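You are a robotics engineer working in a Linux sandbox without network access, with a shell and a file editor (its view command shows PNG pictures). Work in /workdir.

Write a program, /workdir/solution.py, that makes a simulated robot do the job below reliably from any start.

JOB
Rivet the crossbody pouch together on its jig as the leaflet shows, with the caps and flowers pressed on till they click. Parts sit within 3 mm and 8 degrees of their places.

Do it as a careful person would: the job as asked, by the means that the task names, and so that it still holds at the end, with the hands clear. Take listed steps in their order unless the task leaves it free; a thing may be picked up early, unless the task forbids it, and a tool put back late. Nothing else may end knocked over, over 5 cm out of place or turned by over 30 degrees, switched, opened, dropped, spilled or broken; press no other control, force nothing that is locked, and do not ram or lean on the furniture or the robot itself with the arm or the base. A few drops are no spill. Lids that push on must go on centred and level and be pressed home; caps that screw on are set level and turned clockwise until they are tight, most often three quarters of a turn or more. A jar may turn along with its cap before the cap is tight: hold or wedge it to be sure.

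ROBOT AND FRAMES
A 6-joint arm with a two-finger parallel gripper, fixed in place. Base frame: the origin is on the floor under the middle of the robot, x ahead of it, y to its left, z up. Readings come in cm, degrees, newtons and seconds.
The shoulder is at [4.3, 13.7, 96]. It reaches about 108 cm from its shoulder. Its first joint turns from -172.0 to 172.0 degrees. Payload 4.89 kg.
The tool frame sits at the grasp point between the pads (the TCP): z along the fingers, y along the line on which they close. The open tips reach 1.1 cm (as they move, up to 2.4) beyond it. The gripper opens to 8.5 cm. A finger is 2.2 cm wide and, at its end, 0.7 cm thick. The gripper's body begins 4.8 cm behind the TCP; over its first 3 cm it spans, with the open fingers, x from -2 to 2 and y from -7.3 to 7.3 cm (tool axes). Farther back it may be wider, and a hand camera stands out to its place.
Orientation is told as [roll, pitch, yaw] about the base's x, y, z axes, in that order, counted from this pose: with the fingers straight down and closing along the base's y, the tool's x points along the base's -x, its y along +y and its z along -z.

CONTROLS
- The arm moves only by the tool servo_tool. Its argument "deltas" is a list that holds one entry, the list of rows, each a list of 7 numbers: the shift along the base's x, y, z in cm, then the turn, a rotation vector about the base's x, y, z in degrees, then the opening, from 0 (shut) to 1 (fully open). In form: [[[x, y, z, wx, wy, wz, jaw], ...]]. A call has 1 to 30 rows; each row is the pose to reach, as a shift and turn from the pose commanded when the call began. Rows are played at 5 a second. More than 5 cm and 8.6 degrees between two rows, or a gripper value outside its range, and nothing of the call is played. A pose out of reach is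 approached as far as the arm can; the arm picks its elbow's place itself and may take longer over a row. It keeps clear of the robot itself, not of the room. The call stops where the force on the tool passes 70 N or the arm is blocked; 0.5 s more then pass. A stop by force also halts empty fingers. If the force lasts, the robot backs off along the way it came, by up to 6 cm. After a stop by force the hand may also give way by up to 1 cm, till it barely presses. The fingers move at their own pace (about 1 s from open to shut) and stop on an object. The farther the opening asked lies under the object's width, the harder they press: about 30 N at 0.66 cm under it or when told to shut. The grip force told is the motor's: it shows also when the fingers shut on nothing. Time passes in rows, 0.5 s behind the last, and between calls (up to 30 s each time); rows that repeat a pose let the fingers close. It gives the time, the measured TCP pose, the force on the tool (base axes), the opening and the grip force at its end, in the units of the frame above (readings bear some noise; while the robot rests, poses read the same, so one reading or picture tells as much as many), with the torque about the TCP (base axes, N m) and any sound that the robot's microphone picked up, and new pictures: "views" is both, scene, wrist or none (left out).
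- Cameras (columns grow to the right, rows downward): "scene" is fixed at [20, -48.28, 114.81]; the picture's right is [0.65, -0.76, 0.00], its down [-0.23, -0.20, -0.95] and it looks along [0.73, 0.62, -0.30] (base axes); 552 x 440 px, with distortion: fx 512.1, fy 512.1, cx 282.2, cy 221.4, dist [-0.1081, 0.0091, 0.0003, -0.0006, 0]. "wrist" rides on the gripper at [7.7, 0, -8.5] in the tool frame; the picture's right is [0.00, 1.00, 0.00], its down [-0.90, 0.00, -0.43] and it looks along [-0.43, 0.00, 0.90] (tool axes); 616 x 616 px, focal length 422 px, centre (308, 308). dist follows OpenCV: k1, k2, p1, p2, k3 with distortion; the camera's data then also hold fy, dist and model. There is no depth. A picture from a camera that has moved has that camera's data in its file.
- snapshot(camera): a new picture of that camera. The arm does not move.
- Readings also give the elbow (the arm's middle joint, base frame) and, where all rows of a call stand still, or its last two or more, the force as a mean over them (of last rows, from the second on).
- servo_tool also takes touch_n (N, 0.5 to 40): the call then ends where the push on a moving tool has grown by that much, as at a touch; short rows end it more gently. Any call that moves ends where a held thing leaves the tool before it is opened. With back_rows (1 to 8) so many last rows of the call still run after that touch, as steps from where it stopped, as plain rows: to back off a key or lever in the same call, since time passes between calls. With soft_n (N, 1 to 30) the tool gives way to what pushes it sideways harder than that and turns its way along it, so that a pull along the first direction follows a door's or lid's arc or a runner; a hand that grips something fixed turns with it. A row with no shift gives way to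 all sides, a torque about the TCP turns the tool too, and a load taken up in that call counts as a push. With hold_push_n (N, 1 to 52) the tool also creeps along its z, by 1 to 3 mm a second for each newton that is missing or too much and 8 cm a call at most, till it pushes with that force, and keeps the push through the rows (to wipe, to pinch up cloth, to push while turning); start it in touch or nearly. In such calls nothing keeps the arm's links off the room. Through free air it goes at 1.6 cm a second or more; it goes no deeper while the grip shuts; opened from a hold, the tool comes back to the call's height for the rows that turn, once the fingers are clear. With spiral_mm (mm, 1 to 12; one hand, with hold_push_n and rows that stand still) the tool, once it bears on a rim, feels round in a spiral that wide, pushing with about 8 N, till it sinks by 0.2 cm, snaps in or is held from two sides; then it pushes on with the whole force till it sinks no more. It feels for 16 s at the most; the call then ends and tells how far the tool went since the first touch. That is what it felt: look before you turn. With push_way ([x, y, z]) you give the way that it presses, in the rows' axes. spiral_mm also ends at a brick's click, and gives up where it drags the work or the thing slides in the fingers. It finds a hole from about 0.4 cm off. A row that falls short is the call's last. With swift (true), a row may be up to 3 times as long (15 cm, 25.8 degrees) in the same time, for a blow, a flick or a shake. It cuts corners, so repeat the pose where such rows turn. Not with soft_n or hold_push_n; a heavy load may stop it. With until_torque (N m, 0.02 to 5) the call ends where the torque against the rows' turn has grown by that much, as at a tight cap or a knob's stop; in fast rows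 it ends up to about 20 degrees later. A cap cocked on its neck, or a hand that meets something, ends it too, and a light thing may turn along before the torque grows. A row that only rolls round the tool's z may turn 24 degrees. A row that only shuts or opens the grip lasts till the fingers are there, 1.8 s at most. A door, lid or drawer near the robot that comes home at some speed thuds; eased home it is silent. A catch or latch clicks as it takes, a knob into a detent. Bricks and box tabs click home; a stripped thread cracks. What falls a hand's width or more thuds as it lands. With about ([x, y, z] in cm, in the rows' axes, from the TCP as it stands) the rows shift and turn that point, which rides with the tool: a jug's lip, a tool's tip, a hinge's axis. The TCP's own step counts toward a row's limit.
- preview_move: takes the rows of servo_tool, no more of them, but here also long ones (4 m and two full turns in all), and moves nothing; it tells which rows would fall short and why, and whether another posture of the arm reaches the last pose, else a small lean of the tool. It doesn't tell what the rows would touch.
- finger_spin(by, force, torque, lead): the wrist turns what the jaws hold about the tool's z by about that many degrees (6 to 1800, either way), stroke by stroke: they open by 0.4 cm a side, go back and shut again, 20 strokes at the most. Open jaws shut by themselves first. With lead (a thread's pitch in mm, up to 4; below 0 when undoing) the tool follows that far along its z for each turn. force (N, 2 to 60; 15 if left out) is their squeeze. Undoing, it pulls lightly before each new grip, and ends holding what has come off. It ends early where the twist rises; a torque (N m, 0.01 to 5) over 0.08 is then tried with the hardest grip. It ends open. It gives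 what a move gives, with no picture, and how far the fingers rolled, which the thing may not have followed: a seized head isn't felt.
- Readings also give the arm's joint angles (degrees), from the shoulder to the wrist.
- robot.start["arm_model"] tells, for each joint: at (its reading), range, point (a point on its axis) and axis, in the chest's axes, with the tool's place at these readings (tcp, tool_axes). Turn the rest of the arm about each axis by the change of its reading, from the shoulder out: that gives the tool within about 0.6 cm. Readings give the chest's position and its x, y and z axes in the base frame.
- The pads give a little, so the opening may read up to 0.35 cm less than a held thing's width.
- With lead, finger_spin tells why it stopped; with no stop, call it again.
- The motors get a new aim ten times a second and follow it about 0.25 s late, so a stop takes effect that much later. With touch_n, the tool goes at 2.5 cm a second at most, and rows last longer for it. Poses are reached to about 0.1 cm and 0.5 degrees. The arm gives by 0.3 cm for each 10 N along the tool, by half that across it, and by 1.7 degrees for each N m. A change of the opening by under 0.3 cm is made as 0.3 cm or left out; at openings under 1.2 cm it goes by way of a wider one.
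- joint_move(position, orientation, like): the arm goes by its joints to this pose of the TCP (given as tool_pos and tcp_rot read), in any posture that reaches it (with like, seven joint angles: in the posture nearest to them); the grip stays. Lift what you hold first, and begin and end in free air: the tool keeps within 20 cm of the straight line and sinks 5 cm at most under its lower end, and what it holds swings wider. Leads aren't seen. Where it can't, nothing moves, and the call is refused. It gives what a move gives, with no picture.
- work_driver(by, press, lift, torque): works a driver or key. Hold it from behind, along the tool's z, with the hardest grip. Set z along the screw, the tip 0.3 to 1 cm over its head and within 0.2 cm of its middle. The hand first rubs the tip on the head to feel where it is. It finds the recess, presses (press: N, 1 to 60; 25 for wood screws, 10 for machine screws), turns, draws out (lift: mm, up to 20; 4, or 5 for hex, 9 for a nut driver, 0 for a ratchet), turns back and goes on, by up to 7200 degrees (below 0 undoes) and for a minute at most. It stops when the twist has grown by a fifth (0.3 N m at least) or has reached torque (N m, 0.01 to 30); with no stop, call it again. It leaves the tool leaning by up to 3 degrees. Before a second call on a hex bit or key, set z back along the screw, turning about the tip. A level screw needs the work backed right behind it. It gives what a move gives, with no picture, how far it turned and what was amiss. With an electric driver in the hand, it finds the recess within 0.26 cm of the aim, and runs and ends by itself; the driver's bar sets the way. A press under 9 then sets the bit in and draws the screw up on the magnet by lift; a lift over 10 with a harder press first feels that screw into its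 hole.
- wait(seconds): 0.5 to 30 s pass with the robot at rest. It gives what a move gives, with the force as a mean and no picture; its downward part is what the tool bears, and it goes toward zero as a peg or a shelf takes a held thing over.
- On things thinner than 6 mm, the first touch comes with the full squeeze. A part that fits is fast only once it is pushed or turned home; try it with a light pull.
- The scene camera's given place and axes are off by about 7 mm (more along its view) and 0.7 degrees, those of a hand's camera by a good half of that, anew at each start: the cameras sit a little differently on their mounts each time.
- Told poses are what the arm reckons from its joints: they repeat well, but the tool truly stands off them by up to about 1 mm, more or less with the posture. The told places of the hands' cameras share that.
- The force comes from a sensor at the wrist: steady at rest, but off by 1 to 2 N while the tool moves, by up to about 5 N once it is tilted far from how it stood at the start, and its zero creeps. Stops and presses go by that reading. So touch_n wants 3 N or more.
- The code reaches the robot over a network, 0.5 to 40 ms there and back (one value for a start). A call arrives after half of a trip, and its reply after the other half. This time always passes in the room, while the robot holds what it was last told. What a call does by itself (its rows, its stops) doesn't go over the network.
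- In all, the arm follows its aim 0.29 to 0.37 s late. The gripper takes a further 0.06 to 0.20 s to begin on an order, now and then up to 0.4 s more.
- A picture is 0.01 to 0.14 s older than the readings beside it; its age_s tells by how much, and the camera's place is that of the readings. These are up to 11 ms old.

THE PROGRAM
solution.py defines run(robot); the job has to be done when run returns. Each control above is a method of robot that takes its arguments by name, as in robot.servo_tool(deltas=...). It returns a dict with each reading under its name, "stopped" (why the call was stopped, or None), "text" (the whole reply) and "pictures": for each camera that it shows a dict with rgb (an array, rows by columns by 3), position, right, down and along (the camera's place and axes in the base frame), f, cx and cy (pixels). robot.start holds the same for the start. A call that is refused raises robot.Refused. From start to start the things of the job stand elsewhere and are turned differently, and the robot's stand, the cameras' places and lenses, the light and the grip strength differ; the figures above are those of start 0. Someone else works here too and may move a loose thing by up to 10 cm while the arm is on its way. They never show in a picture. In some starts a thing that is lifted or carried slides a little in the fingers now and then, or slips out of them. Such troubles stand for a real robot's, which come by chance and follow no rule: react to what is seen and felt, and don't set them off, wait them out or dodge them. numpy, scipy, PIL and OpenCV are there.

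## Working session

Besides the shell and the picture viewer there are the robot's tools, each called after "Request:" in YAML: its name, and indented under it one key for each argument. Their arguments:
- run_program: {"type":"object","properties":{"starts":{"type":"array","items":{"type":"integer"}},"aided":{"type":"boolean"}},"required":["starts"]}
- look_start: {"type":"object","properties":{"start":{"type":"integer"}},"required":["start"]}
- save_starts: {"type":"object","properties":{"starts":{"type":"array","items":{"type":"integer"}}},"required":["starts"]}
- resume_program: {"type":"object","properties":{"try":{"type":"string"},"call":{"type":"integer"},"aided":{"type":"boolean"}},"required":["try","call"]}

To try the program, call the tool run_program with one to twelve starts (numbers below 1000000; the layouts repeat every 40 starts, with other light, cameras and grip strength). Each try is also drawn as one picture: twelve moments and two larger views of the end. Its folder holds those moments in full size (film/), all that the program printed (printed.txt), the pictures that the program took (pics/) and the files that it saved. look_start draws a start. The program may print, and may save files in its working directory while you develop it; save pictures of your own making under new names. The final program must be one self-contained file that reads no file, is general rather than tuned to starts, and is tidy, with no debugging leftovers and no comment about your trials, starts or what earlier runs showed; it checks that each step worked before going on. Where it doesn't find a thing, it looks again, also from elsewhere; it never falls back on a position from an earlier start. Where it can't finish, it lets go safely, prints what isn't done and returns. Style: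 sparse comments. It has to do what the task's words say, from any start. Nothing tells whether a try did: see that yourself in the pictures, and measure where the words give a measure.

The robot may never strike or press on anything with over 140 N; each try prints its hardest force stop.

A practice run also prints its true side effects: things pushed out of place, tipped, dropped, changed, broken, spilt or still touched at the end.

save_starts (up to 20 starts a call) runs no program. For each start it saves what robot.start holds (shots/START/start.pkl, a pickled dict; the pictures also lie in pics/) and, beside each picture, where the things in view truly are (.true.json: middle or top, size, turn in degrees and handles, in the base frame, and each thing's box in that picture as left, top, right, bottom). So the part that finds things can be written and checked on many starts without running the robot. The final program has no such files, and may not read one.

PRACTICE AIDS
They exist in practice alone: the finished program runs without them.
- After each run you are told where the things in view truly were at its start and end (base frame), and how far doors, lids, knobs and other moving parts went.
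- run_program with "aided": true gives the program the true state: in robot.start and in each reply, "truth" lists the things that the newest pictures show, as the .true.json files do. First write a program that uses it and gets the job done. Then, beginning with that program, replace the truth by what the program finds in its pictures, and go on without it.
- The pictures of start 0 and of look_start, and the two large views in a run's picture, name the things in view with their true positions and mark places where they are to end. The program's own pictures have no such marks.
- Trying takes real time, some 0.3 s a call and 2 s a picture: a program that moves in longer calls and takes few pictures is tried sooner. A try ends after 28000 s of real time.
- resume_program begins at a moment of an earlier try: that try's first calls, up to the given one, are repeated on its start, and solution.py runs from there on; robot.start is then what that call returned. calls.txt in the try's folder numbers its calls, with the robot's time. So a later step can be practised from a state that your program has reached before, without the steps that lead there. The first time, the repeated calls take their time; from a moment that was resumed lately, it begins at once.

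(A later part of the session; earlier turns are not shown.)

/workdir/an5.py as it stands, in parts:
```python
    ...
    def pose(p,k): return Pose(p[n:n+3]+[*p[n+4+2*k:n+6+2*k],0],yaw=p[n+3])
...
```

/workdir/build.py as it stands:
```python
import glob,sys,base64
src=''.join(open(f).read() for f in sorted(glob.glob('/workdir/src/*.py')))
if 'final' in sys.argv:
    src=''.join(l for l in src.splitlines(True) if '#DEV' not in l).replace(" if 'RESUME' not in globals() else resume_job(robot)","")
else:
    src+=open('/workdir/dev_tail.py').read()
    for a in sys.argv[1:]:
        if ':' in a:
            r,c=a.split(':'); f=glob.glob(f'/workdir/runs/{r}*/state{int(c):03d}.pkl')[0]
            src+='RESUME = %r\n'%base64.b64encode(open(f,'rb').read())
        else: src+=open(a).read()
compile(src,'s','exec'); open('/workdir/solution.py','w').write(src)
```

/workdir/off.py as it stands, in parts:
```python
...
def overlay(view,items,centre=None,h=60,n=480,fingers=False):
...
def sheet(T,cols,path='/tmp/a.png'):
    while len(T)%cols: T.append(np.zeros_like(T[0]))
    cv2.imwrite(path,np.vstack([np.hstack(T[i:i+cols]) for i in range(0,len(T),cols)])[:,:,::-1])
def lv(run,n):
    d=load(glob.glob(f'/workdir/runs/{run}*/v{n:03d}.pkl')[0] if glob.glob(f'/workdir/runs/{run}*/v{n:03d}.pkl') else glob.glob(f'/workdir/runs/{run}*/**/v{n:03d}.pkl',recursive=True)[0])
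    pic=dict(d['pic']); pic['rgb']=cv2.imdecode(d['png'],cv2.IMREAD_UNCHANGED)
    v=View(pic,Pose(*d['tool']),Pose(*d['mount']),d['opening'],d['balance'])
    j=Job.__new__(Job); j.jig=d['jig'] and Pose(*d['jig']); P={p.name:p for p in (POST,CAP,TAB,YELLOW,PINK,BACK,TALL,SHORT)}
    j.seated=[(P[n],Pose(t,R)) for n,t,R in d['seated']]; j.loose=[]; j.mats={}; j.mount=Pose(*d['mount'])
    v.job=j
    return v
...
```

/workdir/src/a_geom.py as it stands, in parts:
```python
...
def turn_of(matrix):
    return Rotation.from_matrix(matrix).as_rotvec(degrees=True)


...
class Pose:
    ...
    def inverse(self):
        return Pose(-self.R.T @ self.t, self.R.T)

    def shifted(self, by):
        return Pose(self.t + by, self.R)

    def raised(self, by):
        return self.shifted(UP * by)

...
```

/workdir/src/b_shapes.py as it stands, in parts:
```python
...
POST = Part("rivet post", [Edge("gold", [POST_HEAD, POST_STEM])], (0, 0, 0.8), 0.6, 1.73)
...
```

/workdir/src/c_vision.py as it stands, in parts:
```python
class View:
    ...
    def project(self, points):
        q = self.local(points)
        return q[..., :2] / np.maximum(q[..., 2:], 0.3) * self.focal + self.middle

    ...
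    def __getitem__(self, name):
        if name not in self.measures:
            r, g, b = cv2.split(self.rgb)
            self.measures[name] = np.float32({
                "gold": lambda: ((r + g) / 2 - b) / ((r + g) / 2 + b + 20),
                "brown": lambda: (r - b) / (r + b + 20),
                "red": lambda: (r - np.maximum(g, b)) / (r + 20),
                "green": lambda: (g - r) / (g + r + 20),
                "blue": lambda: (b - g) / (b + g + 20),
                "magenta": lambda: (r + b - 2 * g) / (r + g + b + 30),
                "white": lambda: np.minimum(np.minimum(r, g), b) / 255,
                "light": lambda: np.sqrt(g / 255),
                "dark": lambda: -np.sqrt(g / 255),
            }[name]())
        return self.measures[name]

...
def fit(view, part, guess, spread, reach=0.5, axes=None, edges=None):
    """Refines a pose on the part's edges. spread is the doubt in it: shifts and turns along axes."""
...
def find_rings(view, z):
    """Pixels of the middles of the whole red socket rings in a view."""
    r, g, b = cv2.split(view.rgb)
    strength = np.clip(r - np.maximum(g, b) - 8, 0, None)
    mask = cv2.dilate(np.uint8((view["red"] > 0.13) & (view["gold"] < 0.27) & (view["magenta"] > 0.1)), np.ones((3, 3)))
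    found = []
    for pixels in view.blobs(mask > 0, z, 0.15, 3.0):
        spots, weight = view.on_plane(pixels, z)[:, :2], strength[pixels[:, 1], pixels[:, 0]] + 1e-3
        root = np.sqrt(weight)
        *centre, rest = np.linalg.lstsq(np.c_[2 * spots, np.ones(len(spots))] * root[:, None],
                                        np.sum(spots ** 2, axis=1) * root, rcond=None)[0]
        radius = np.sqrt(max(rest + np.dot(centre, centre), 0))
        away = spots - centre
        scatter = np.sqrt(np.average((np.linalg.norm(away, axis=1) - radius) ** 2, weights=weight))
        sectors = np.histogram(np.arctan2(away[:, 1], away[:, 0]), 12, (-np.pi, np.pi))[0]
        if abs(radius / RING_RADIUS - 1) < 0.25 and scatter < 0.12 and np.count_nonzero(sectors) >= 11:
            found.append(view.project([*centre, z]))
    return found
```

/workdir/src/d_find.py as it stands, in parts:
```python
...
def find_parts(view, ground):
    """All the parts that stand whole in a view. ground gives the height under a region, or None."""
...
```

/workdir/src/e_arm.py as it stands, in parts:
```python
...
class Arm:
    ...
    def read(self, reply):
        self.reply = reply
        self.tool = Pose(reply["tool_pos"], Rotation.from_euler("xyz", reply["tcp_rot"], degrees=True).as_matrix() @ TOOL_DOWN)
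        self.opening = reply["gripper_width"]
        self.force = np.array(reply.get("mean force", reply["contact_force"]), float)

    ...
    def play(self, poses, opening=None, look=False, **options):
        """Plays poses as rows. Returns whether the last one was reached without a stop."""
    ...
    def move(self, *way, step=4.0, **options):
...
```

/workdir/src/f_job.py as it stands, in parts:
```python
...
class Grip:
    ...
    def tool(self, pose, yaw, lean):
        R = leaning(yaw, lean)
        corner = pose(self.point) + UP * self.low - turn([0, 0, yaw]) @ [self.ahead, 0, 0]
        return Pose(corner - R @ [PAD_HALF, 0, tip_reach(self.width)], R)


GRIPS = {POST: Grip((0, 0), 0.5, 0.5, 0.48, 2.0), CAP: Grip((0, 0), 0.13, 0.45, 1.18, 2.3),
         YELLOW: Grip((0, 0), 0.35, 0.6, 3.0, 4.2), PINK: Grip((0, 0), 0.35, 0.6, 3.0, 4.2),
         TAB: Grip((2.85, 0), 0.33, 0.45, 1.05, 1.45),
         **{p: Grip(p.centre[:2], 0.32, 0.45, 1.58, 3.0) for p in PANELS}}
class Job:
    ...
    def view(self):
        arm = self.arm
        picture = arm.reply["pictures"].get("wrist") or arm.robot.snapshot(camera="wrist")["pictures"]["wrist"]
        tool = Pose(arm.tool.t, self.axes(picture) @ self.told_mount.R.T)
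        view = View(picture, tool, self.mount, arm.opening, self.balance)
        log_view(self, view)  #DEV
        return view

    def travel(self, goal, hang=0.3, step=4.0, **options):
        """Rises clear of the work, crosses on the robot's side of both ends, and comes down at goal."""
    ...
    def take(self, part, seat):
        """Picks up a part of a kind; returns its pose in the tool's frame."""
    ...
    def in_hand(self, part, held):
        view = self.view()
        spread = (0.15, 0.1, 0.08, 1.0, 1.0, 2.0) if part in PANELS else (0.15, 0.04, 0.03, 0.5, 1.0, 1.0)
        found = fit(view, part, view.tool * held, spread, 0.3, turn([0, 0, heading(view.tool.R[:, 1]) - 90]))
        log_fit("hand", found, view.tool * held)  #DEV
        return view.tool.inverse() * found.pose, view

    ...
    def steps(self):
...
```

Request:
resume_program:
  try: "009_start0"
  call: 6

```text
start 0: the program ran to its end; ended at 215 s after 170 calls; force stops 0; side effects: bag make post0 is still touched; picture: runs/011_start0/film.png
truly, at the start (base frame, cm): rivet post middle [78.1, -0.6, 76.3], turned -90.0 degrees; rivet post middle [78.1, -4.8, 76.3], turned -90.0 degrees; rivet post middle [78.0, -9.0, 76.3], turned -90.0 degrees; rivet post middle [82.3, -0.7, 76.3], turned -90.0 degrees; rivet post middle [82.3, -4.9, 76.3], turned -90.0 degrees; rivet post middle [82.2, -9.0, 76.3], turned -90.0 degrees; back panel middle [86.5, 52.6, 76.2], turned -91.0 degrees; tall pocket middle [85.7, 38.7, 76.2], turned -91.0 degrees; short pocket middle [89.7, -20.0, 76.2], turned -90.0 degrees; strap tab middle [79.0, -16.0, 76.0], turned -90.0 degrees; strap tab middle [79.0, -23.0, 76.0], turned -90.0 degrees; rivet cap middle [86.5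, -0.7, 76.0], turned -90.0 degrees; rivet cap middle [86.5, -4.9, 76.0], turned -90.0 degrees; rivet cap middle [86.4, -9.1, 76.0], turned -90.0 degrees; rivet cap middle [90.7, -0.7, 76.0], turned -90.0 degrees; rivet cap middle [90.7, -4.9, 76.0], turned -90.0 degrees
truly, at the end (base frame, cm): rivet post middle [85.3, 12.2, 78.0], turned -91.0 degrees; rivet post middle [78.1, -4.8, 76.3], turned -90.0 degrees; rivet post middle [78.0, -9.0, 76.3], turned -90.0 degrees; rivet post middle [82.3, -0.7, 76.3], turned -90.0 degrees; rivet post middle [82.3, -4.9, 76.3], turned -90.0 degrees; rivet post middle [82.2, -9.0, 76.3], turned -90.0 degrees; back panel middle [86.5, 52.6, 76.2], turned -91.0 degrees; tall pocket middle [85.7, 38.7, 76.2], turned -91.0 degrees; short pocket middle [89.7, -20.0, 76.2], turned -90.0 degrees; strap tab middle [79.0, -16.0, 76.0], turned -90.0 degrees; strap tab middle [79.0, -23.0, 76.0], turned -90.0 degrees; rivet cap middle [86.5, -0.7, 76.0], turned -90.0 degrees; rivet cap middle [86.5, -4.9, 76.0], turned -90.0 degrees; rivet cap middle [86.4, -9.1, 76.0], turned -90.0 degrees; rivet cap middle [90.7, -0.7, 76.0], turned -90.0 degrees; rivet cap middle [90.7, -4.9, 76.0], turned -90.0 degrees
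 0.2  4.6] [-0.05 -0.08  0.01]
0 1 -0.15 [-0.01 -0.02  0.54] [-0.   -0.15  0.25] [-0.9  0.3  3.4] [-0.05 -0.07  0.01]
0 1 -0.1 [-0.02  0.05  0.54] [-0.02 -0.05  0.18] [-1.9  1.   3. ] [-0.11 -0.07 -0.02]
0 1 -0.05 [-0.06  0.03  0.43] [-0.08 -0.03  0.14] [-0.5  0.7  3.1] [-0.04  0.04  0.  ]
0 1 0 [0.01 0.02 0.58] [-0.03  0.03  0.18] [-2.   0.4  3. ] [-0.08 -0.04 -0.01]
0 1 0.05 [-0.05  0.    0.44] [-0.06  0.02  0.04] [-1.   0.5  0. ] [-0.07 -0.06  0.  ]
0 1 0.1 [-0.03 -0.05  0.43] [-0.03  0.04  0.  ] [-1.2  0.4  1.2] [-0.08 -0.02 -0.02]
0 1 0.15 [ 0.06 -0.04  0.56] [0.04 0.11 0.22] [-2.  -0.1  3.1] [-0.02 -0.09  0.  ]
0 1 0.2 [-0.02 -0.02  0.49] [-0.03  0.17  0.26] [-1.3  0.3  3.4] [-0.05 -0.1  -0.01]
hand v12 rivet post [98.79 20.86 77.11] d [-0.04 -0.   -0.  ] [-0.02 -0.07  0.  ] [0.82] [34]
hand v13 rivet post [85.3  12.14 77.2 ] d [0.08 0.   0.  ] [-0.01 -0.05  0.01] [0.45] [29]
5 0 -0.2 [-0.   -0.01  0.51] [-0.19 -0.02  0.26] [-0.8  0.5  3.9] [-0.07 -0.02 -0.01]
5 0 -0.15 [-0.06 -0.02  0.54] [-0.21 -0.05  0.27] [-0.7  0.1  3.3] [ 0.   -0.02  0.01]
5 0 -0.1 [-0.1   0.01  0.48] [-0.17 -0.02  0.25] [0.9 0.8 2.3] [-0.11 -0.02 -0.02]
5 0 -0.05 [-0.03  0.    0.5 ] [-0.06  0.01  0.02] [-0.1  0.3  0.7] [-0.03 -0.02  0.01]
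5 0 0 [0.03 0.02 0.44] [-0.06 -0.04 -0.01] [-1.2  0.7  0.4] [-0.08 -0.12 -0.01]
5 0 0.05 [-0.01 -0.03  0.48] [ 0.02 -0.03  0.03] [-0.4  0.5  1.1] [-0.05 -0.01  0.  ]
5 0 0.1 [-0.01  0.01  0.46] [0.05 0.01 0.18] [-2.2 -0.1  5.2] [-0.03 -0.01  0.01]
5 0 0.15 [0.03 0.   0.49] [ 0.17 -0.01  0.24] [-1.9  0.5  5.9] [-0.07 -0.12 -0.01]
5 0 0.2 [-0.01 -0.01  0.46] [0.21 0.02 0.26] [-1.4  0.2  5.9] [-0.04 -0.03  0.  ]
5 1 -0.2 [-0.03 -0.1   0.45] [-0.   -0.27  0.26] [-1.2  0.6  3.7] [-0.1  -0.09 -0.02]
5 1 -0.15 [-0.    0.01  0.56] [-0.03 -0.1   0.02] [-0.3  1.6  0.6] [ 0.03 -0.01  0.01]
5 1 -0.1 [ 0.04 -0.02  0.5 ] [ 0.01 -0.08  0.17] [-1.4  0.5  3.8] [-0.02 -0.05  0.  ]
5 1 -0.05 [-0.05  0.03  0.48] [-0.05 -0.01  0.04] [-0.4  0.3  1.7] [-0.05 -0.1  -0.01]
5 1 0 [ 0.1  -0.01  0.55] [ 0.03 -0.01  0.17] [-2.1  0.6  3. ] [-0.09 -0.04 -0.01]
5 1 0.05 [0.01 0.07 0.41] [0.07 0.1  0.25] [-1.3  0.2  5.3] [-0.01 -0.06  0.01]
5 1 0.1 [0.01 0.05 0.48] [0.01 0.   0.15] [-0.8 -1.3  3.1] [-0.06 -0.08 -0.01]
5 1 0.15 [-0.    0.    0.52] [-0.    0.13  0.25] [-1.   0.1  5.7] [-0.04 -0.01 -0.01]
5 1 0.2 [-0.06  0.02  0.48] [-0.05  0.22  0.26] [-1.7  0.7  5.9] [-0.09 -0.05 -0.03]
hand v14 rivet post [85.4  12.19 77.18] d [0.1  0.01 0.  ] [ 0.01 -0.05  0.  ] [0.5] [30]
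```

```bash
cd /workdir && head -16 runs/011_start0/printed.txt | cut -c1-200; cat > /tmp/t.py <<'E'
exec(open('/workdir/off.py').read())
T=[]
for r,n in (('011',10),('011',11),('011',12),('011',13),('009',19),('009',23)):
  v=lv(r,n); c=v.tool([0.6,0,2.2]); T.append(overlay(v,[],c,55,410))
for r,n,c in (('009',12,(98.8,20.9,77)),('009',16,(98.8,12.1,77)),('009',32,(85.3,12.1,77))):
  v=lv(r,n); T.append(overlay(v,[],np.array(c,float),45,410))
sheet(T,3)
E
python3 /tmp/t.py
```

```text
note [('spo', 93.0, -20.0), ('rpo', 78.0, -9.0), ('rpo', 78.1, -4.8), ('rpo', 78.1, -0.6), ('sta', 78.9, -22.9), ('sta', 79.0, -15.9), ('rpo', 82.2, -9.0), ('rpo', 82.3, -4.9), ('rpo', 82.3, -0.7), ('
close v9 rivet post [78.09 -0.58 75.54] d [-0.06  0.03  0.  ] [ 0. -0. -0.] [0.99] [83]
grip rivet post 0.48 [-0.04  0.    0.05] [-0.43  0.73  0.33] lean 18 98.3
hand v10 rivet post [78.06 -0.58 76.94] d [-0.02  0.01 -0.  ] [ 0.   -0.04  0.02] [0.79] [34]
hand v11 rivet post [98.92 20.9  77.17] d [0.11 0.01 0.  ] [ 0.01 -0.08  0.01] [0.62] [29]
0 0 -0.2 [-0.02  0.01  0.51] [-0.14 -0.02  0.01] [1.6 0.5 0.6] [-0.06 -0.1  -0.01]
0 0 -0.15 [-0.01  0.02  0.51] [-0.15  0.02  0.02] [-0.3  0.4  0.6] [-0.06 -0.04  0.  ]
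0 0 -0.1 [-0.01  0.02  0.59] [-0.12  0.    0.06] [-0.3  0.1  0.1] [ 0.   -0.02  0.  ]
0 0 -0.05 [ 0.1  -0.02  0.55] [ 0.02 -0.01  0.22] [-1.7  0.2  3.1] [-0.05  0.04  0.  ]
0 0 0 [-0.   -0.01  0.51] [-0.03 -0.02  0.17] [-1.9  0.3  3.1] [-0.05  0.   -0.01]
0 0 0.05 [-0.06  0.02  0.47] [-0.06 -0.03  0.01] [-0.6  1.1  2. ] [-0.12 -0.06 -0.02]
0 0 0.1 [-0.03 -0.05  0.55] [ 0.06 -0.06  0.25] [-0.9  0.4  3.8] [-0.07 -0.08 -0.02]
0 0 0.15 [0.01 0.03 0.47] [0.18 0.02 0.27] [-1.   0.5  4.9] [-0.03 -0.12 -0.01]
0 0 0.2 [-0.01  0.03  0.46] [0.21 0.02 0.28] [-1.7  0.4  4.7] [-0.11 -0.04 -0.01]
0 1 -0.2 [-0.01  0.03  0.5 ] [-0.02 -0.15  0.27] [-1.5  0.2  4.6] [-0.05 -0.08  0.01]
0 1 -0.15 [-0.01 -0.02  0.54] [-0.   -0.15  0.25] [-0.9  0.3  3.4] [-0.05 -0.07  0.01]
```

View /tmp/a.png

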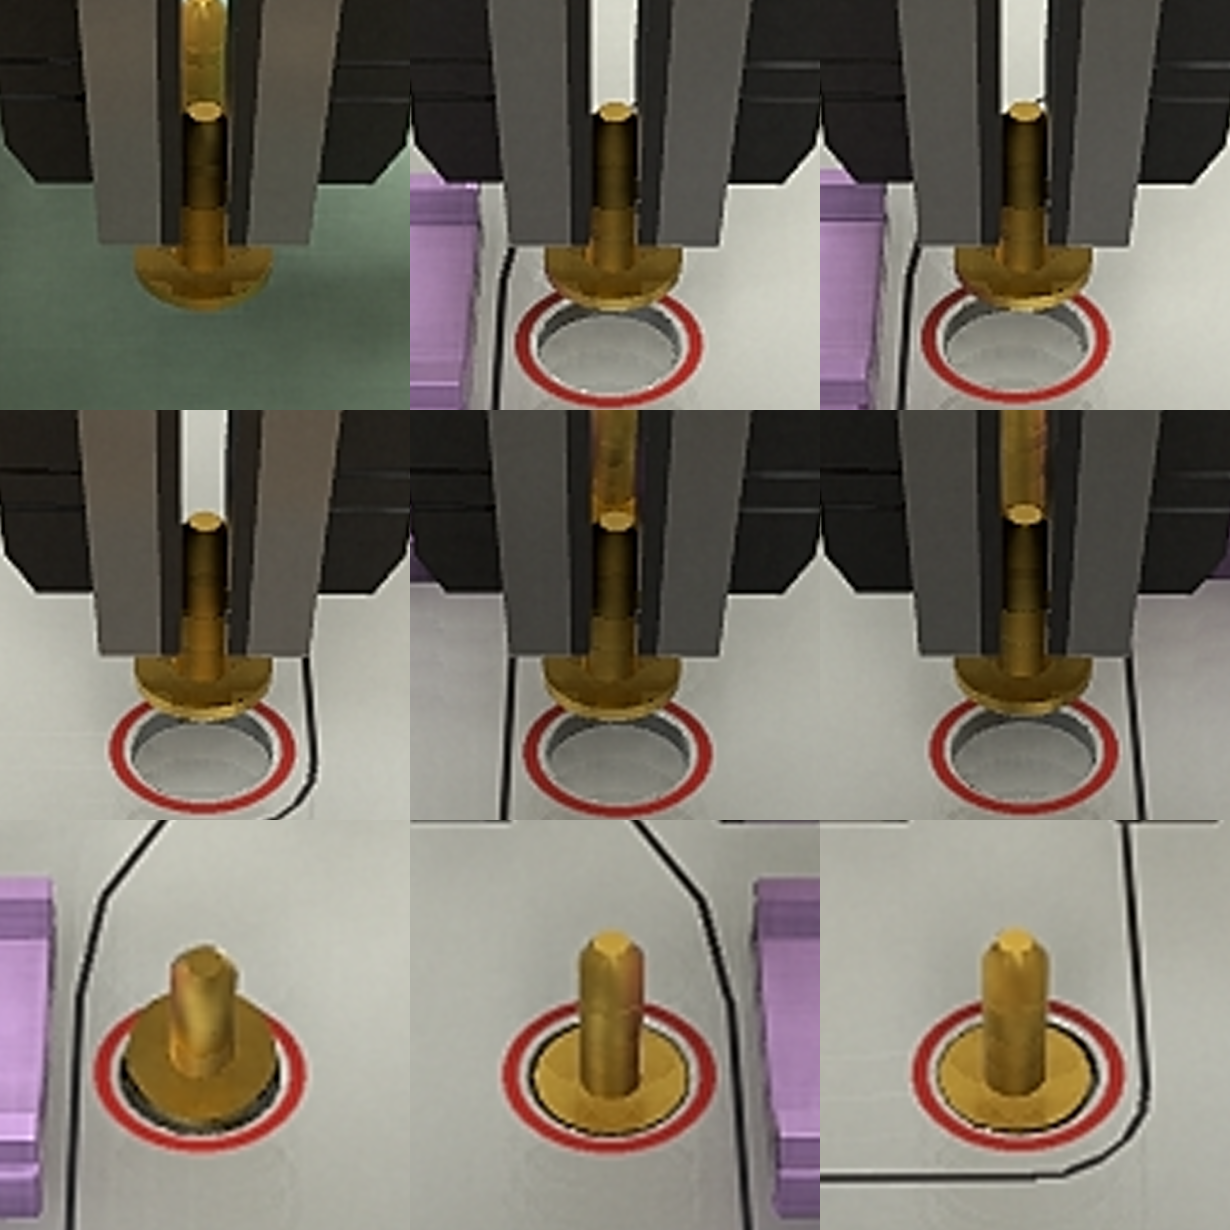

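```bash
cd /workdir && cat > /tmp/x1.py <<'E'
def work(self):
    arm=self.arm
    _,part,seat,hover=list(self.steps())[0]
    held=self.take(POST,seat)
    goal=seat*held.inverse()
    self.travel(goal.raised(1.5))
    base=arm.aim
    out=[]
    for ax in (0,1,2):
        row=[]
        for d in list(np.arange(0,0.25,0.04))+list(np.arange(0.2,-0.25,-0.04))+list(np.arange(-0.2,0.01,0.04)):
            p=base.shifted(np.eye(3)[ax]*d); arm.play([p]); row.append(np.r_[d,arm.tool.t-p.t,turn_of(arm.tool.R@p.R.T)])
        print(ax); print(np.array(row).T)
    row=[]
    for i in range(6):
        arm.play([base]); row.append(np.r_[arm.tool.t-base.t,turn_of(arm.tool.R@base.R.T)])
    print(np.array(row).T); row=[]
    for i in range(8):
        arm.play([base.raised(0.5)]+[base.raised(0.5-0.1*k) for k in range(1,6)]); row.append(np.r_[arm.tool.t-base.t,turn_of(arm.tool.R@base.R.T)])
    print(np.array(row).T)
    for d in ((0.15,0.1),(-0.3,-0.1)):
        g=goal.shifted([*d,0]); arm.move(g.raised(0.45),step=0.3)
        r=arm.robot.servo_tool(deltas=[[[0,0,0,0,0,0,0]]*3],hold_push_n=5,spiral_mm=4,push_way=[0,0,-1]); t=arm.reply['time']; arm.read(r); arm.aim=arm.tool
        print(r['time']-t,arm.tool.t-goal.t,arm.force,r['text'].split('\n')[-2:], list(r))
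        arm.move(arm.aim.raised(1.2),look=True); self.in_hand(POST,held)
Job.work=work
E
python3 build.py 009:6 /tmp/x1.py
```

```text
(no output)
```

Request:
resume_program:
  try: "009_start0"
  call: 6

```text
start 0: the program ran to its end; ended at 131 s after 101 calls; force stops 0; side effects: bag make post0 is still touched; picture: runs/012_start0/film.png
truly, at the start (base frame, cm): rivet post middle [78.1, -0.6, 76.3], turned -90.0 degrees; rivet post middle [78.1, -4.8, 76.3], turned -90.0 degrees; rivet post middle [78.0, -9.0, 76.3], turned -90.0 degrees; rivet post middle [82.3, -0.7, 76.3], turned -90.0 degrees; rivet post middle [82.3, -4.9, 76.3], turned -90.0 degrees; rivet post middle [82.2, -9.0, 76.3], turned -90.0 degrees; back panel middle [86.5, 52.6, 76.2], turned -91.0 degrees; tall pocket middle [85.7, 38.7, 76.2], turned -91.0 degrees; short pocket middle [89.7, -20.0, 76.2], turned -90.0 degrees; strap tab middle [79.0, -16.0, 76.0], turned -90.0 degrees; strap tab middle [79.0, -23.0, 76.0], turned -90.0 degrees; rivet cap middle [86.5, -0.7, 76.0], turned -90.0 degrees; rivet cap middle [86.5, -4.9, 76.0], turned -90.0 degrees; rivet cap middle [86.4, -9.1, 76.0], turned -90.0 degrees; rivet cap middle [90.7, -0.7, 76.0], turned -90.0 degrees; rivet cap middle [90.7, -4.9, 76.0], turned -90.0 degrees
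truly, at the end (base frame, cm): rivet post middle [98.8, 20.9, 78.1], turned -119.0 degrees; rivet post middle [78.1, -4.8, 76.3], turned -90.0 degrees; rivet post middle [78.0, -9.0, 76.3], turned -90.0 degrees; rivet post middle [82.3, -0.7, 76.3], turned -90.0 degrees; rivet post middle [82.3, -4.9, 76.3], turned -90.0 degrees; rivet post middle [82.2, -9.0, 76.3], turned -90.0 degrees; back panel middle [86.5, 52.6, 76.2], turned -91.0 degrees; tall pocket middle [85.7, 38.7, 76.2], turned -91.0 degrees; short pocket middle [89.7, -20.0, 76.2], turned -90.0 degrees; strap tab middle [79.0, -16.0, 76.0], turned -90.0 degrees; strap tab middle [79.0, -23.0, 76.0], turned -90.0 degrees; rivet cap middle [86.5, -0.7, 76.0], turned -90.0 degrees; rivet cap middle [86.5, -4.9, 76.0], turned -90.0 degrees; rivet cap middle [86.4, -9.1, 76.0], turned -90.0 degrees; rivet cap middle [90.7, -0.7, 76.0], turned -90.0 degrees; rivet cap middle [90.7, -4.9, 76.0], turned -90.0 degrees
.03 -0.03 -0.03 -0.04 -0.04 -0.04 -0.04 -0.04 -0.02 -0.02 -0.02 -0.04 -0.04]
 [-0.04  0.05  0.01 -0.03  0.02 -0.04  0.04 -0.03  0.02  0.06 -0.01  0.04 -0.01  0.04  0.08 -0.01  0.04 -0.03  0.02 -0.02  0.03 -0.02 -0.06 -0.   -0.05]
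 [-0.1  -0.1  -0.1  -0.1  -0.1  -0.1  -0.1  -0.1  -0.1  -0.1  -0.1  -0.1  -0.1  -0.1  -0.1  -0.1  -0.1  -0.1  -0.1  -0.1  -0.1  -0.1  -0.1  -0.1  -0.1 ]
 [ 0.    0.    0.    0.    0.    0.    0.    0.    0.    0.    0.    0.    0.    0.    0.    0.    0.    0.    0.    0.    0.    0.    0.    0.    0.  ]
 [-0.03 -0.03 -0.03 -0.03 -0.03 -0.03 -0.03 -0.03 -0.03 -0.03 -0.03 -0.03 -0.03 -0.03 -0.03 -0.03 -0.03 -0.03 -0.03 -0.03 -0.03 -0.03 -0.03 -0.03 -0.03]]
[[-0.01 -0.01 -0.01 -0.01 -0.01 -0.01]
 [-0.04 -0.04 -0.04 -0.04 -0.04 -0.04]
 [-0.05 -0.05 -0.05 -0.05 -0.05 -0.05]
 [-0.1  -0.1  -0.1  -0.1  -0.1  -0.1 ]
 [ 0.    0.    0.    0.    0.    0.  ]
 [-0.03 -0.03 -0.03 -0.03 -0.03 -0.03]]
[[-0.01 -0.01  0.    0.    0.    0.    0.    0.  ]
 [-0.04 -0.04 -0.05 -0.05 -0.05 -0.05 -0.06 -0.06]
 [-0.06 -0.03 -0.06 -0.05 -0.02 -0.05 -0.08 -0.05]
 [-0.1  -0.1  -0.1  -0.1  -0.1  -0.1  -0.1  -0.1 ]
 [ 0.    0.    0.    0.    0.    0.    0.    0.  ]
 [-0.03 -0.03 -0.03 -0.03 -0.03 -0.03 -0.03 -0.03]]
10.099999999999994 [-0.18 -0.08 -0.02] [-0.71  0.75  4.63] ['chest axes: [[1.0, 0.0, 0.0], [0.0, 1.0, 0.0], [0.0, 0.0, 1.0]]', 'stopped in row 3: it sank and bears again, or is held from two sides; the commanded pose is now the measured one'] ['stopped', 'text', 'time', 'tool_pos', 'tcp_rot', 'contact_force', 'mean force', 'moment', 'gripper_width', 'grasp_force', 'joint angles', 'elbow', "joints allow a turn about the tool's z of", 'the tool went since the first touch', 'chest position', 'chest axes', 'stopped in row 3', 'pictures']
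hand v11 rivet post [98.87 20.84 77.34] d [0.18 0.   0.01] [ 0.   -0.06  0.  ] [0.68] [25]
5.700000000000003 [ 0.04 -0.01 -0.06] [-0.34  0.77  4.53] ['chest axes: [[1.0, -0.0001, 0.0], [0.0001, 1.0, 0.0], [0.0, 0.0, 1.0]]', 'stopped in row 3: it sank and bears again, or is held from two sides; the commanded pose is now the measured one'] ['stopped', 'text', 'time', 'tool_pos', 'tcp_rot', 'contact_force', 'mean force', 'moment', 'gripper_width', 'grasp_force', 'joint angles', 'elbow', "joints allow a turn about the tool's z of", 'the tool went since the first touch', 'chest position', 'chest axes', 'stopped in row 3', 'pictures']
hand v12 rivet post [98.98 20.97 77.24] d [0.17 0.01 0.01] [ 0.01 -0.06 -0.01] [0.52] [27]
```

```bash
cd /workdir && cut -c1-330 runs/012_start0/printed.txt | head -22
```

```text
note [('spo', 93.0, -20.0), ('pfl', 94.5, -1.5), ('rpo', 78.0, -9.0), ('rpo', 78.1, -4.8), ('rpo', 78.1, -0.6), ('sta', 78.9, -22.9), ('sta', 79.0, -15.9), ('rpo', 82.2, -9.0), ('rpo', 82.3, -4.9), ('rpo', 82.3, -0.7), ('rca', 86.5, -9.1), ('rca', 86.6, -4.9), ('rca', 86.6, -0.6), ('rca', 90.7, -9.1), ('rca', 90.8, -4.9), ('rca'
close v9 rivet post [78.08 -0.59 75.54] d [-0.06  0.03  0.  ] [ 0. -0. -0.] [0.98] [83]
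grip rivet post 0.48 [-0.03  0.03  0.05] [-0.38  0.94  0.33] lean 18 98.3
hand v10 rivet post [78.06 -0.55 77.  ] d [-0.02  0.01 -0.  ] [ 0.   -0.03  0.02] [0.79] [34]
0
[[ 0.    0.04  0.08  0.12  0.16  0.2   0.24  0.2   0.16  0.12  0.08  0.04 -0.   -0.04 -0.08 -0.12 -0.16 -0.2  -0.24 -0.2  -0.16 -0.12 -0.08 -0.04  0.  ]
 [ 0.   -0.04  0.02  0.01 -0.03 -0.07 -0.02  0.02 -0.03  0.01  0.05 -0.04  0.    0.04  0.08 -0.01  0.03  0.07  0.01 -0.03  0.01 -0.02 -0.06  0.05  0.02]
 [-0.03 -0.03  0.04 -0.02 -0.02 -0.02  0.04  0.03 -0.02 -0.01 -0.01 -0.   -0.01 -0.01 -0.01 -0.   -0.01 -0.01 -0.08 -0.07 -0.   -0.01 -0.01 -0.03 -0.03]
 [-0.   -0.   -0.01 -0.   -0.   -0.   -0.02 -0.01  0.01  0.01  0.01  0.01 -0.01 -0.   -0.    0.01 -0.    0.01 -0.   -0.02 -0.01 -0.   -0.   -0.02 -0.01]
 [-0.1  -0.1  -0.1   0.   -0.1  -0.1  -0.1  -0.1  -0.1  -0.1  -0.1  -0.1  -0.1  -0.1  -0.1  -0.1  -0.1  -0.1   0.   -0.1  -0.1  -0.1  -0.1  -0.1  -0.1 ]
 [ 0.    0.    0.    0.    0.    0.    0.    0.    0.    0.    0.    0.    0.    0.    0.    0.    0.    0.    0.    0.    0.    0.    0.    0.    0.  ]
 [-0.03 -0.03 -0.03  0.   -0.03 -0.03 -0.03 -0.03 -0.03 -0.03 -0.03 -0.03 -0.03 -0.03 -0.03 -0.03 -0.03 -0.03  0.   -0.03 -0.03 -0.03 -0.03 -0.03 -0.03]]
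1
[[ 0.    0.04  0.08  0.12  0.16  0.2   0.24  0.2   0.16  0.12  0.08  0.04 -0.   -0.04 -0.08 -0.12 -0.16 -0.2  -0.24 -0.2  -0.16 -0.12 -0.08 -0.04  0.  ]
 [ 0.01  0.01 -0.01  0.    0.    0.    0.02  0.03  0.01  0.    0.    0.   -0.01 -0.01 -0.01 -0.02 -0.03 -0.03  0.06  0.06 -0.01 -0.01 -0.01 -0.01 -0.01]
 [-0.03 -0.07  0.05 -0.   -0.04 -0.08  0.01  0.04 -0.04  0.01  0.05 -0.09 -0.04 -0.    0.04 -0.03  0.02  0.06 -0.03 -0.06 -0.01 -0.06 -0.1   0.02 -0.02]
 [-0.01 -0.01 -0.04 -0.03 -0.03 -0.03 -0.04 -0.03 -0.01 -0.02 -0.02 -0.01 -0.02 -0.02 -0.02 -0.02 -0.03 -0.03 -0.04 -0.03 -0.02 -0.03 -0.03 -0.05 -0.04]
 [-0.1  -0.1  -0.1  -0.1  -0.1  -0.1  -0.1  -0.1   0.   -0.1  -0.1   0.   -0.1  -0.1  -0.1   0.   -0.1  -0.1  -0.1  -0.1  -0.1  -0.1  -0.1  -0.1  -0.1 ]
 [ 0.    0.    0.    0.    0.    0.    0.    0.    0.    0.    0.    0.    0.    0.    0.    0.    0.    0.    0.    0.    0.    0.    0.    0.    0.  ]
 [-0.03 -0.03 -0.03 -0.03 -0.03 -0.03 -0.03 -0.03  0.   -0.03 -0.03  0.   -0.03 -0.03 -0.03  0.   -0.03 -0.03 -0.03 -0.03 -0.03 -0.03 -0.03 -0.03 -0.03]]
2
[[ 0.    0.04  0.08  0.12  0.16  0.2   0.24  0.2   0.16  0.12  0.08  0.04 -0.   -0.04 -0.08 -0.12 -0.16 -0.2  -0.24 -0.2  -0.16 -0.12 -0.08 -0.04  0.  ]
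```

```bash
cd /workdir && python3 - <<'E'
p='src/c_vision.py'; s=open(p).read()
s=s.replace('"gold": lambda: ((r + g) / 2 - b) / ((r + g) / 2 + b + 20),','"gold": lambda: (np.minimum(r, g) - b) / (np.minimum(r, g) + b + 20),')
s=s.replace('(view["gold"] < 0.27) & ','(view["gold"] < 0.13) & ')
open(p,'w').write(s)
E
cat > /tmp/t.py <<'E'
exec(open('/workdir/off.py').read())
v=lv('009',8)
for nm,p in dict(mat=(85,-14,75.5),wood=(85,5,75),post=(78.1,-4.8,76.3),cap=(86.5,-4.9,76),yel=(93.5,-7.5,76.3),knob=(93,-20,76.5),ring=(79,-18.65,76),white=(88,-20,75.7)).items():
    u=v.project(np.array(p,float)).astype(int); print(nm,v.rgb[u[1],u[0]],np.round(v['gold'][u[1]-2:u[1]+3,u[0]-2:u[0]+3].ravel()[::3],2))
for n in range(2,8):
    v=lv('009',n); print(len(find_rings(v,76.46)),end=' ')
for r,ns in (('009',(10,11,14,15,18,19,22,23,26,27,30,31)),('012',(10,11,12))):
  for n in ns:
    v=lv(r,n); g=GRIPS[POST]; held=g.tool(Pose(),0,18).inverse()
    f=fit(v,POST,v.tool*held,(0.15,0.04,0.03,0.5,1,1),0.3); print(n,f.pose.t-(v.tool*held).t,f.share,f.bias)
v=lv('009',8)
for f in find_parts(v,v.job.ground): print('  ',f.part.name,f.place,round(f.pose.yaw,1),f.shares[:3],np.round(getattr(f,'score',0),2))
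E
python3 /tmp/t.py; cat > /tmp/x1.py <<'E'
def work(self):
    arm=self.arm
    _,part,seat,hover=list(self.steps())[0]
    goal=GRIPS[POST].tool(seat,0,18)
    self.travel(goal.raised(2.5))
    base=arm.aim
    rng=np.random.default_rng(0)
    for away in ((0.3,0.3,0),(0.3,0.3,0),(-0.3,0.3,0),(0.15,0.15,0),(1,1,0)):
        row=[]
        for i in range(10):
            p=base.shifted([0.02*i,0.015*i,0])
            arm.play([p.shifted(away),p.shifted(away),p,p]); row.append(np.r_[arm.tool.t-p.t,turn_of(arm.tool.R@p.R.T)[2]])
        print(away); print(np.array(row).T)
    arm.play([base.raised(-k*0.3) for k in range(14)],touch_n=3); print(arm.reply['text'])
    arm.move(base)
Job.work=work
E
python3 build.py 009:6 /tmp/x1.py
```

```text
mat [ 84.823 102.694  89.6  ] [-0.02 -0.02 -0.02 -0.02 -0.02 -0.02 -0.03 -0.03 -0.02]
wood [194.2   160.892 117.525] [0.15 0.15 0.15 0.14 0.15 0.15 0.15 0.14 0.14]
post [71.362 60.641 15.935] [0.57 0.49 0.5  0.47 0.46 0.41 0.45 0.43 0.44]
cap [231.016 224.074 174.847] [0.49 0.28 0.3  0.13 0.12 0.28 0.13 0.26 0.3 ]
yel [186.77  154.311  58.419] [0.36 0.55 0.36 0.36 0.41 0.37 0.38 0.37 0.38]
knob [200.799 151.124  99.542] [0.19 0.19 0.2  0.19 0.19 0.19 0.19 0.2  0.19]
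ring [151.172 118.911  48.708] [0.32 0.39 0.34 0.3  0.37 0.31 0.38 0.33 0.3 ]
white [242.246 239.131 228.69 ] [0.02 0.02 0.02 0.02 0.02 0.02 0.02 0.02 0.02]
6 6 6 6 4 6 10 [0.003 0.01  0.   ] 0.78125 [0.008]
11 [ 0.016 -0.003 -0.005] 0.9375 [-0.182]
14 [-0.06  -0.001 -0.003] 0.7714285714285715 [0.014]
15 [0.08  0.005 0.004] 0.6666666666666666 [-0.009]
18 [-0.039  0.013 -0.002] 0.8125 [0.023]
19 [0.104 0.015 0.008] 0.8518518518518519 [0.084]
22 [0.022 0.005 0.003] 0.875 [0.05]
23 [0.166 0.01  0.007] 0.92 [-0.048]
26 [-0.016  0.008 -0.002] 0.8484848484848485 [-0.017]
27 [0.105 0.005 0.005] 0.6071428571428571 [-0.018]
30 [ 0.019  0.008 -0.001] 0.875 [-0.052]
31 [ 0.094 -0.029  0.003] 0.32142857142857145 [-0.075]
10 [-0.054  0.013 -0.002] 0.8181818181818182 [0.027]
11 [0.155 0.004 0.007] 0.6538461538461539 [-0.027]
12 [0.141 0.003 0.006] 0.5384615384615384 [-0.029]
   short pocket [ 93.    -20.06   76.262] -0.7 [1.    0.997 0.98 ] 0
   pink flower [94.514 -1.56  76.236] -1.2 [1.] 0
   rivet post [78.082 -8.99  76.336] -0.0 [0.98] [0.97 0.85]
   rivet post [78.123 -4.815 76.336] 0.0 [1.] [0.91 0.82]
   rivet post [78.174 -0.628 76.336] -0.0 [1.] [0.93 0.79]
   strap tab [ 78.957 -22.925  75.836] -90.9 [0.968 0.953 0.875] 0
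   strap tab [ 79.042 -15.944  75.835] -90.6 [0.976 0.965 1.   ] 0
   rivet post [82.281 -9.038 76.336] -0.0 [0.979] [0.97 0.8 ]
   rivet post [82.318 -4.854 76.336] 0.0 [1.] [0.89 0.77]
   rivet post [82.356 -0.678 76.336] 0.0 [0.981] [0.89 0.74]
   rivet cap [86.588 -9.081 75.986] 0.0 [0.93] [0.72 0.86]
   rivet cap [86.618 -4.856 75.986] 0.0 [1.] [0.7  0.84]
   rivet cap [86.658 -0.651 75.986] 0.0 [1.] [0.7  0.84]
   rivet cap [90.77  -9.122 75.986] 0.0 [1.] [0.69 0.81]
   rivet cap [90.805 -4.922 75.986] -0.0 [1.] [0.66 0.8 ]
   rivet cap [90.862 -0.709 75.986] 0.0 [1.] [0.68 0.84]
   yellow flower [94.581 -7.582 76.236] 0.6 [0.89] 0
```

Request:
resume_program:
  try: "009_start0"
  call: 6

```text
start 0: the program ran to its end; ended at 93 s after 53 calls; force stops 0; side effects: none; picture: runs/013_start0/film.png
truly, at the start (base frame, cm): rivet post middle [78.1, -0.6, 76.3], turned -90.0 degrees; rivet post middle [78.1, -4.8, 76.3], turned -90.0 degrees; rivet post middle [78.0, -9.0, 76.3], turned -90.0 degrees; rivet post middle [82.3, -0.7, 76.3], turned -90.0 degrees; rivet post middle [82.3, -4.9, 76.3], turned -90.0 degrees; rivet post middle [82.2, -9.0, 76.3], turned -90.0 degrees; back panel middle [86.5, 52.6, 76.2], turned -91.0 degrees; tall pocket middle [85.7, 38.7, 76.2], turned -91.0 degrees; short pocket middle [89.7, -20.0, 76.2], turned -90.0 degrees; strap tab middle [79.0, -16.0, 76.0], turned -90.0 degrees; strap tab middle [79.0, -23.0, 76.0], turned -90.0 degrees; rivet cap middle [86.5, -0.7, 76.0], turned -90.0 degrees; rivet cap middle [86.5, -4.9, 76.0], turned -90.0 degrees; rivet cap middle [86.4, -9.1, 76.0], turned -90.0 degrees; rivet cap middle [90.7, -0.7, 76.0], turned -90.0 degrees; rivet cap middle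 [90.7, -4.9, 76.0], turned -90.0 degrees
truly, at the end (base frame, cm): rivet post middle [78.1, -0.6, 76.3], turned -90.0 degrees; rivet post middle [78.1, -4.8, 76.3], turned -90.0 degrees; rivet post middle [78.0, -9.0, 76.3], turned -90.0 degrees; rivet post middle [82.3, -0.7, 76.3], turned -90.0 degrees; rivet post middle [82.3, -4.9, 76.3], turned -90.0 degrees; rivet post middle [82.2, -9.0, 76.3], turned -90.0 degrees; back panel middle [86.5, 52.6, 76.2], turned -91.0 degrees; tall pocket middle [85.7, 38.7, 76.2], turned -91.0 degrees; short pocket middle [89.7, -20.0, 76.2], turned -90.0 degrees; strap tab middle [79.0, -16.0, 76.0], turned -90.0 degrees; strap tab middle [79.0, -23.0, 76.0], turned -90.0 degrees; rivet cap middle [86.5, -0.7, 76.0], turned -90.0 degrees; rivet cap middle [86.5, -4.9, 76.0], turned -90.0 degrees; rivet cap middle [86.4, -9.1, 76.0], turned -90.0 degrees; rivet cap middle [90.7, -0.7, 76.0], turned -90.0 degrees; rivet cap middle [90.7, -4.9, 76.0], turned -90.0 degrees
(0.3, 0.3, 0)
[[-0.01 -0.04 -0.03  0.02 -0.03 -0.03 -0.04  0.03  0.02  0.03]
 [ 0.02  0.   -0.    0.04  0.04  0.04  0.05  0.06  0.06  0.07]
 [ 0.    0.01  0.05  0.01  0.01  0.02  0.03 -0.01  0.04 -0.03]
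 [ 0.02  0.02  0.02  0.02  0.02  0.02  0.02  0.02  0.02  0.02]]
(0.3, 0.3, 0)
[[ 0.02 -0.04 -0.02 -0.03 -0.06 -0.01  0.02  0.03 -0.   -0.03]
 [ 0.05  0.03  0.04  0.03  0.04  0.1   0.02  0.04  0.04  0.04]
 [ 0.05  0.02  0.03  0.05  0.02  0.    0.01 -0.02  0.01  0.  ]
 [ 0.02  0.02  0.02  0.02  0.02  0.02  0.02  0.02  0.02  0.02]]
(-0.3, 0.3, 0)
[[-0.02 -0.06 -0.05 -0.06 -0.03 -0.03 -0.02 -0.03 -0.02 -0.03]
 [ 0.08  0.09  0.08  0.08  0.08  0.09  0.08  0.08  0.1   0.11]
 [ 0.    0.    0.03 -0.01 -0.07 -0.01 -0.06 -0.01 -0.05  0.  ]
 [ 0.02  0.02  0.02  0.02  0.02  0.02  0.02  0.02  0.02  0.02]]
(0.15, 0.15, 0)
[[-0.   -0.05 -0.03  0.04 -0.   -0.03 -0.   -0.03  0.01  0.03]
 [ 0.11  0.09  0.1   0.15  0.14  0.13  0.14  0.13  0.19  0.1 ]
 [ 0.03  0.    0.02  0.01 -0.01 -0.01  0.03  0.02  0.01 -0.01]
 [ 0.02  0.02  0.02  0.02  0.02  0.02  0.02  0.02  0.02  0.02]]
(1, 1, 0)
[[-0.01 -0.02 -0.02  0.05  0.03 -0.06 -0.02 -0.01 -0.03 -0.03]
 [ 0.11  0.11  0.08  0.14  0.16  0.14  0.12  0.18  0.14  0.14]
 [-0.02 -0.01  0.    0.02 -0.03  0.02 -0.03  0.03 -0.03 -0.01]
 [ 0.02  0.02  0.02  0.02  0.02  0.02  0.02  0.02  0.02  0.02]]
   ! 92.4 ['stopped in row 14: the force on the tool changed by as much as was asked; the commanded pose now lies on the r'] [-0.5 -0.1  0.5]
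time: 92.4
tool_pos: [98.64, 21.07, 78.31]
tcp_rot: [0.2, -17.9, 0.0]
contact_force: [-0.5, -0.1, 0.5]
moment: [0.01, -0.04, 0.01]
gripper_width: 8.52
grasp_force: 0.0
joint angles: [5.1, 70.1, 0.0, 38.1, 126.0, 91.4, 4.9]
elbow: [45.7, 4.21, 110.49]
joints allow a turn about the tool's z of: [170.0, -180.0]
chest position: [0.0, 0.01, 95.99]
chest axes: [[1.0, 0.0, 0.0], [0.0, 1.0, 0.0], [0.0, 0.0, 1.0]]
stopped in row 14: the force on the tool changed by as much as was asked; the commanded pose now lies on the row's line, as far along as the tool got
```

```bash
cd /workdir && cat > /tmp/t.py <<'E'
exec(open('/workdir/off.py').read())
T=[];U=[]
for r,n in (('009',22),('009',23),('009',31),('012',11)):
    v=lv(r,n); g=GRIPS[POST]; held=g.tool(Pose(),0,18).inverse()
    f=fit(v,POST,v.tool*held,(0.15,0.04,0.03,0.5,1,1),0.3)
    c=v.tool([0.6,0,2.2]); T.append(overlay(v,[(POST.edges,f.pose)],c,38,308))
    v.picture=dict(v.picture,rgb=np.dstack([np.clip(v['gold']*400+30,0,255)]*3)); U.append(overlay(v,[(POST.edges,f.pose)],c,38,308))
sheet(T+U,4)
E
python3 /tmp/t.py
```

```text
(no output)
```

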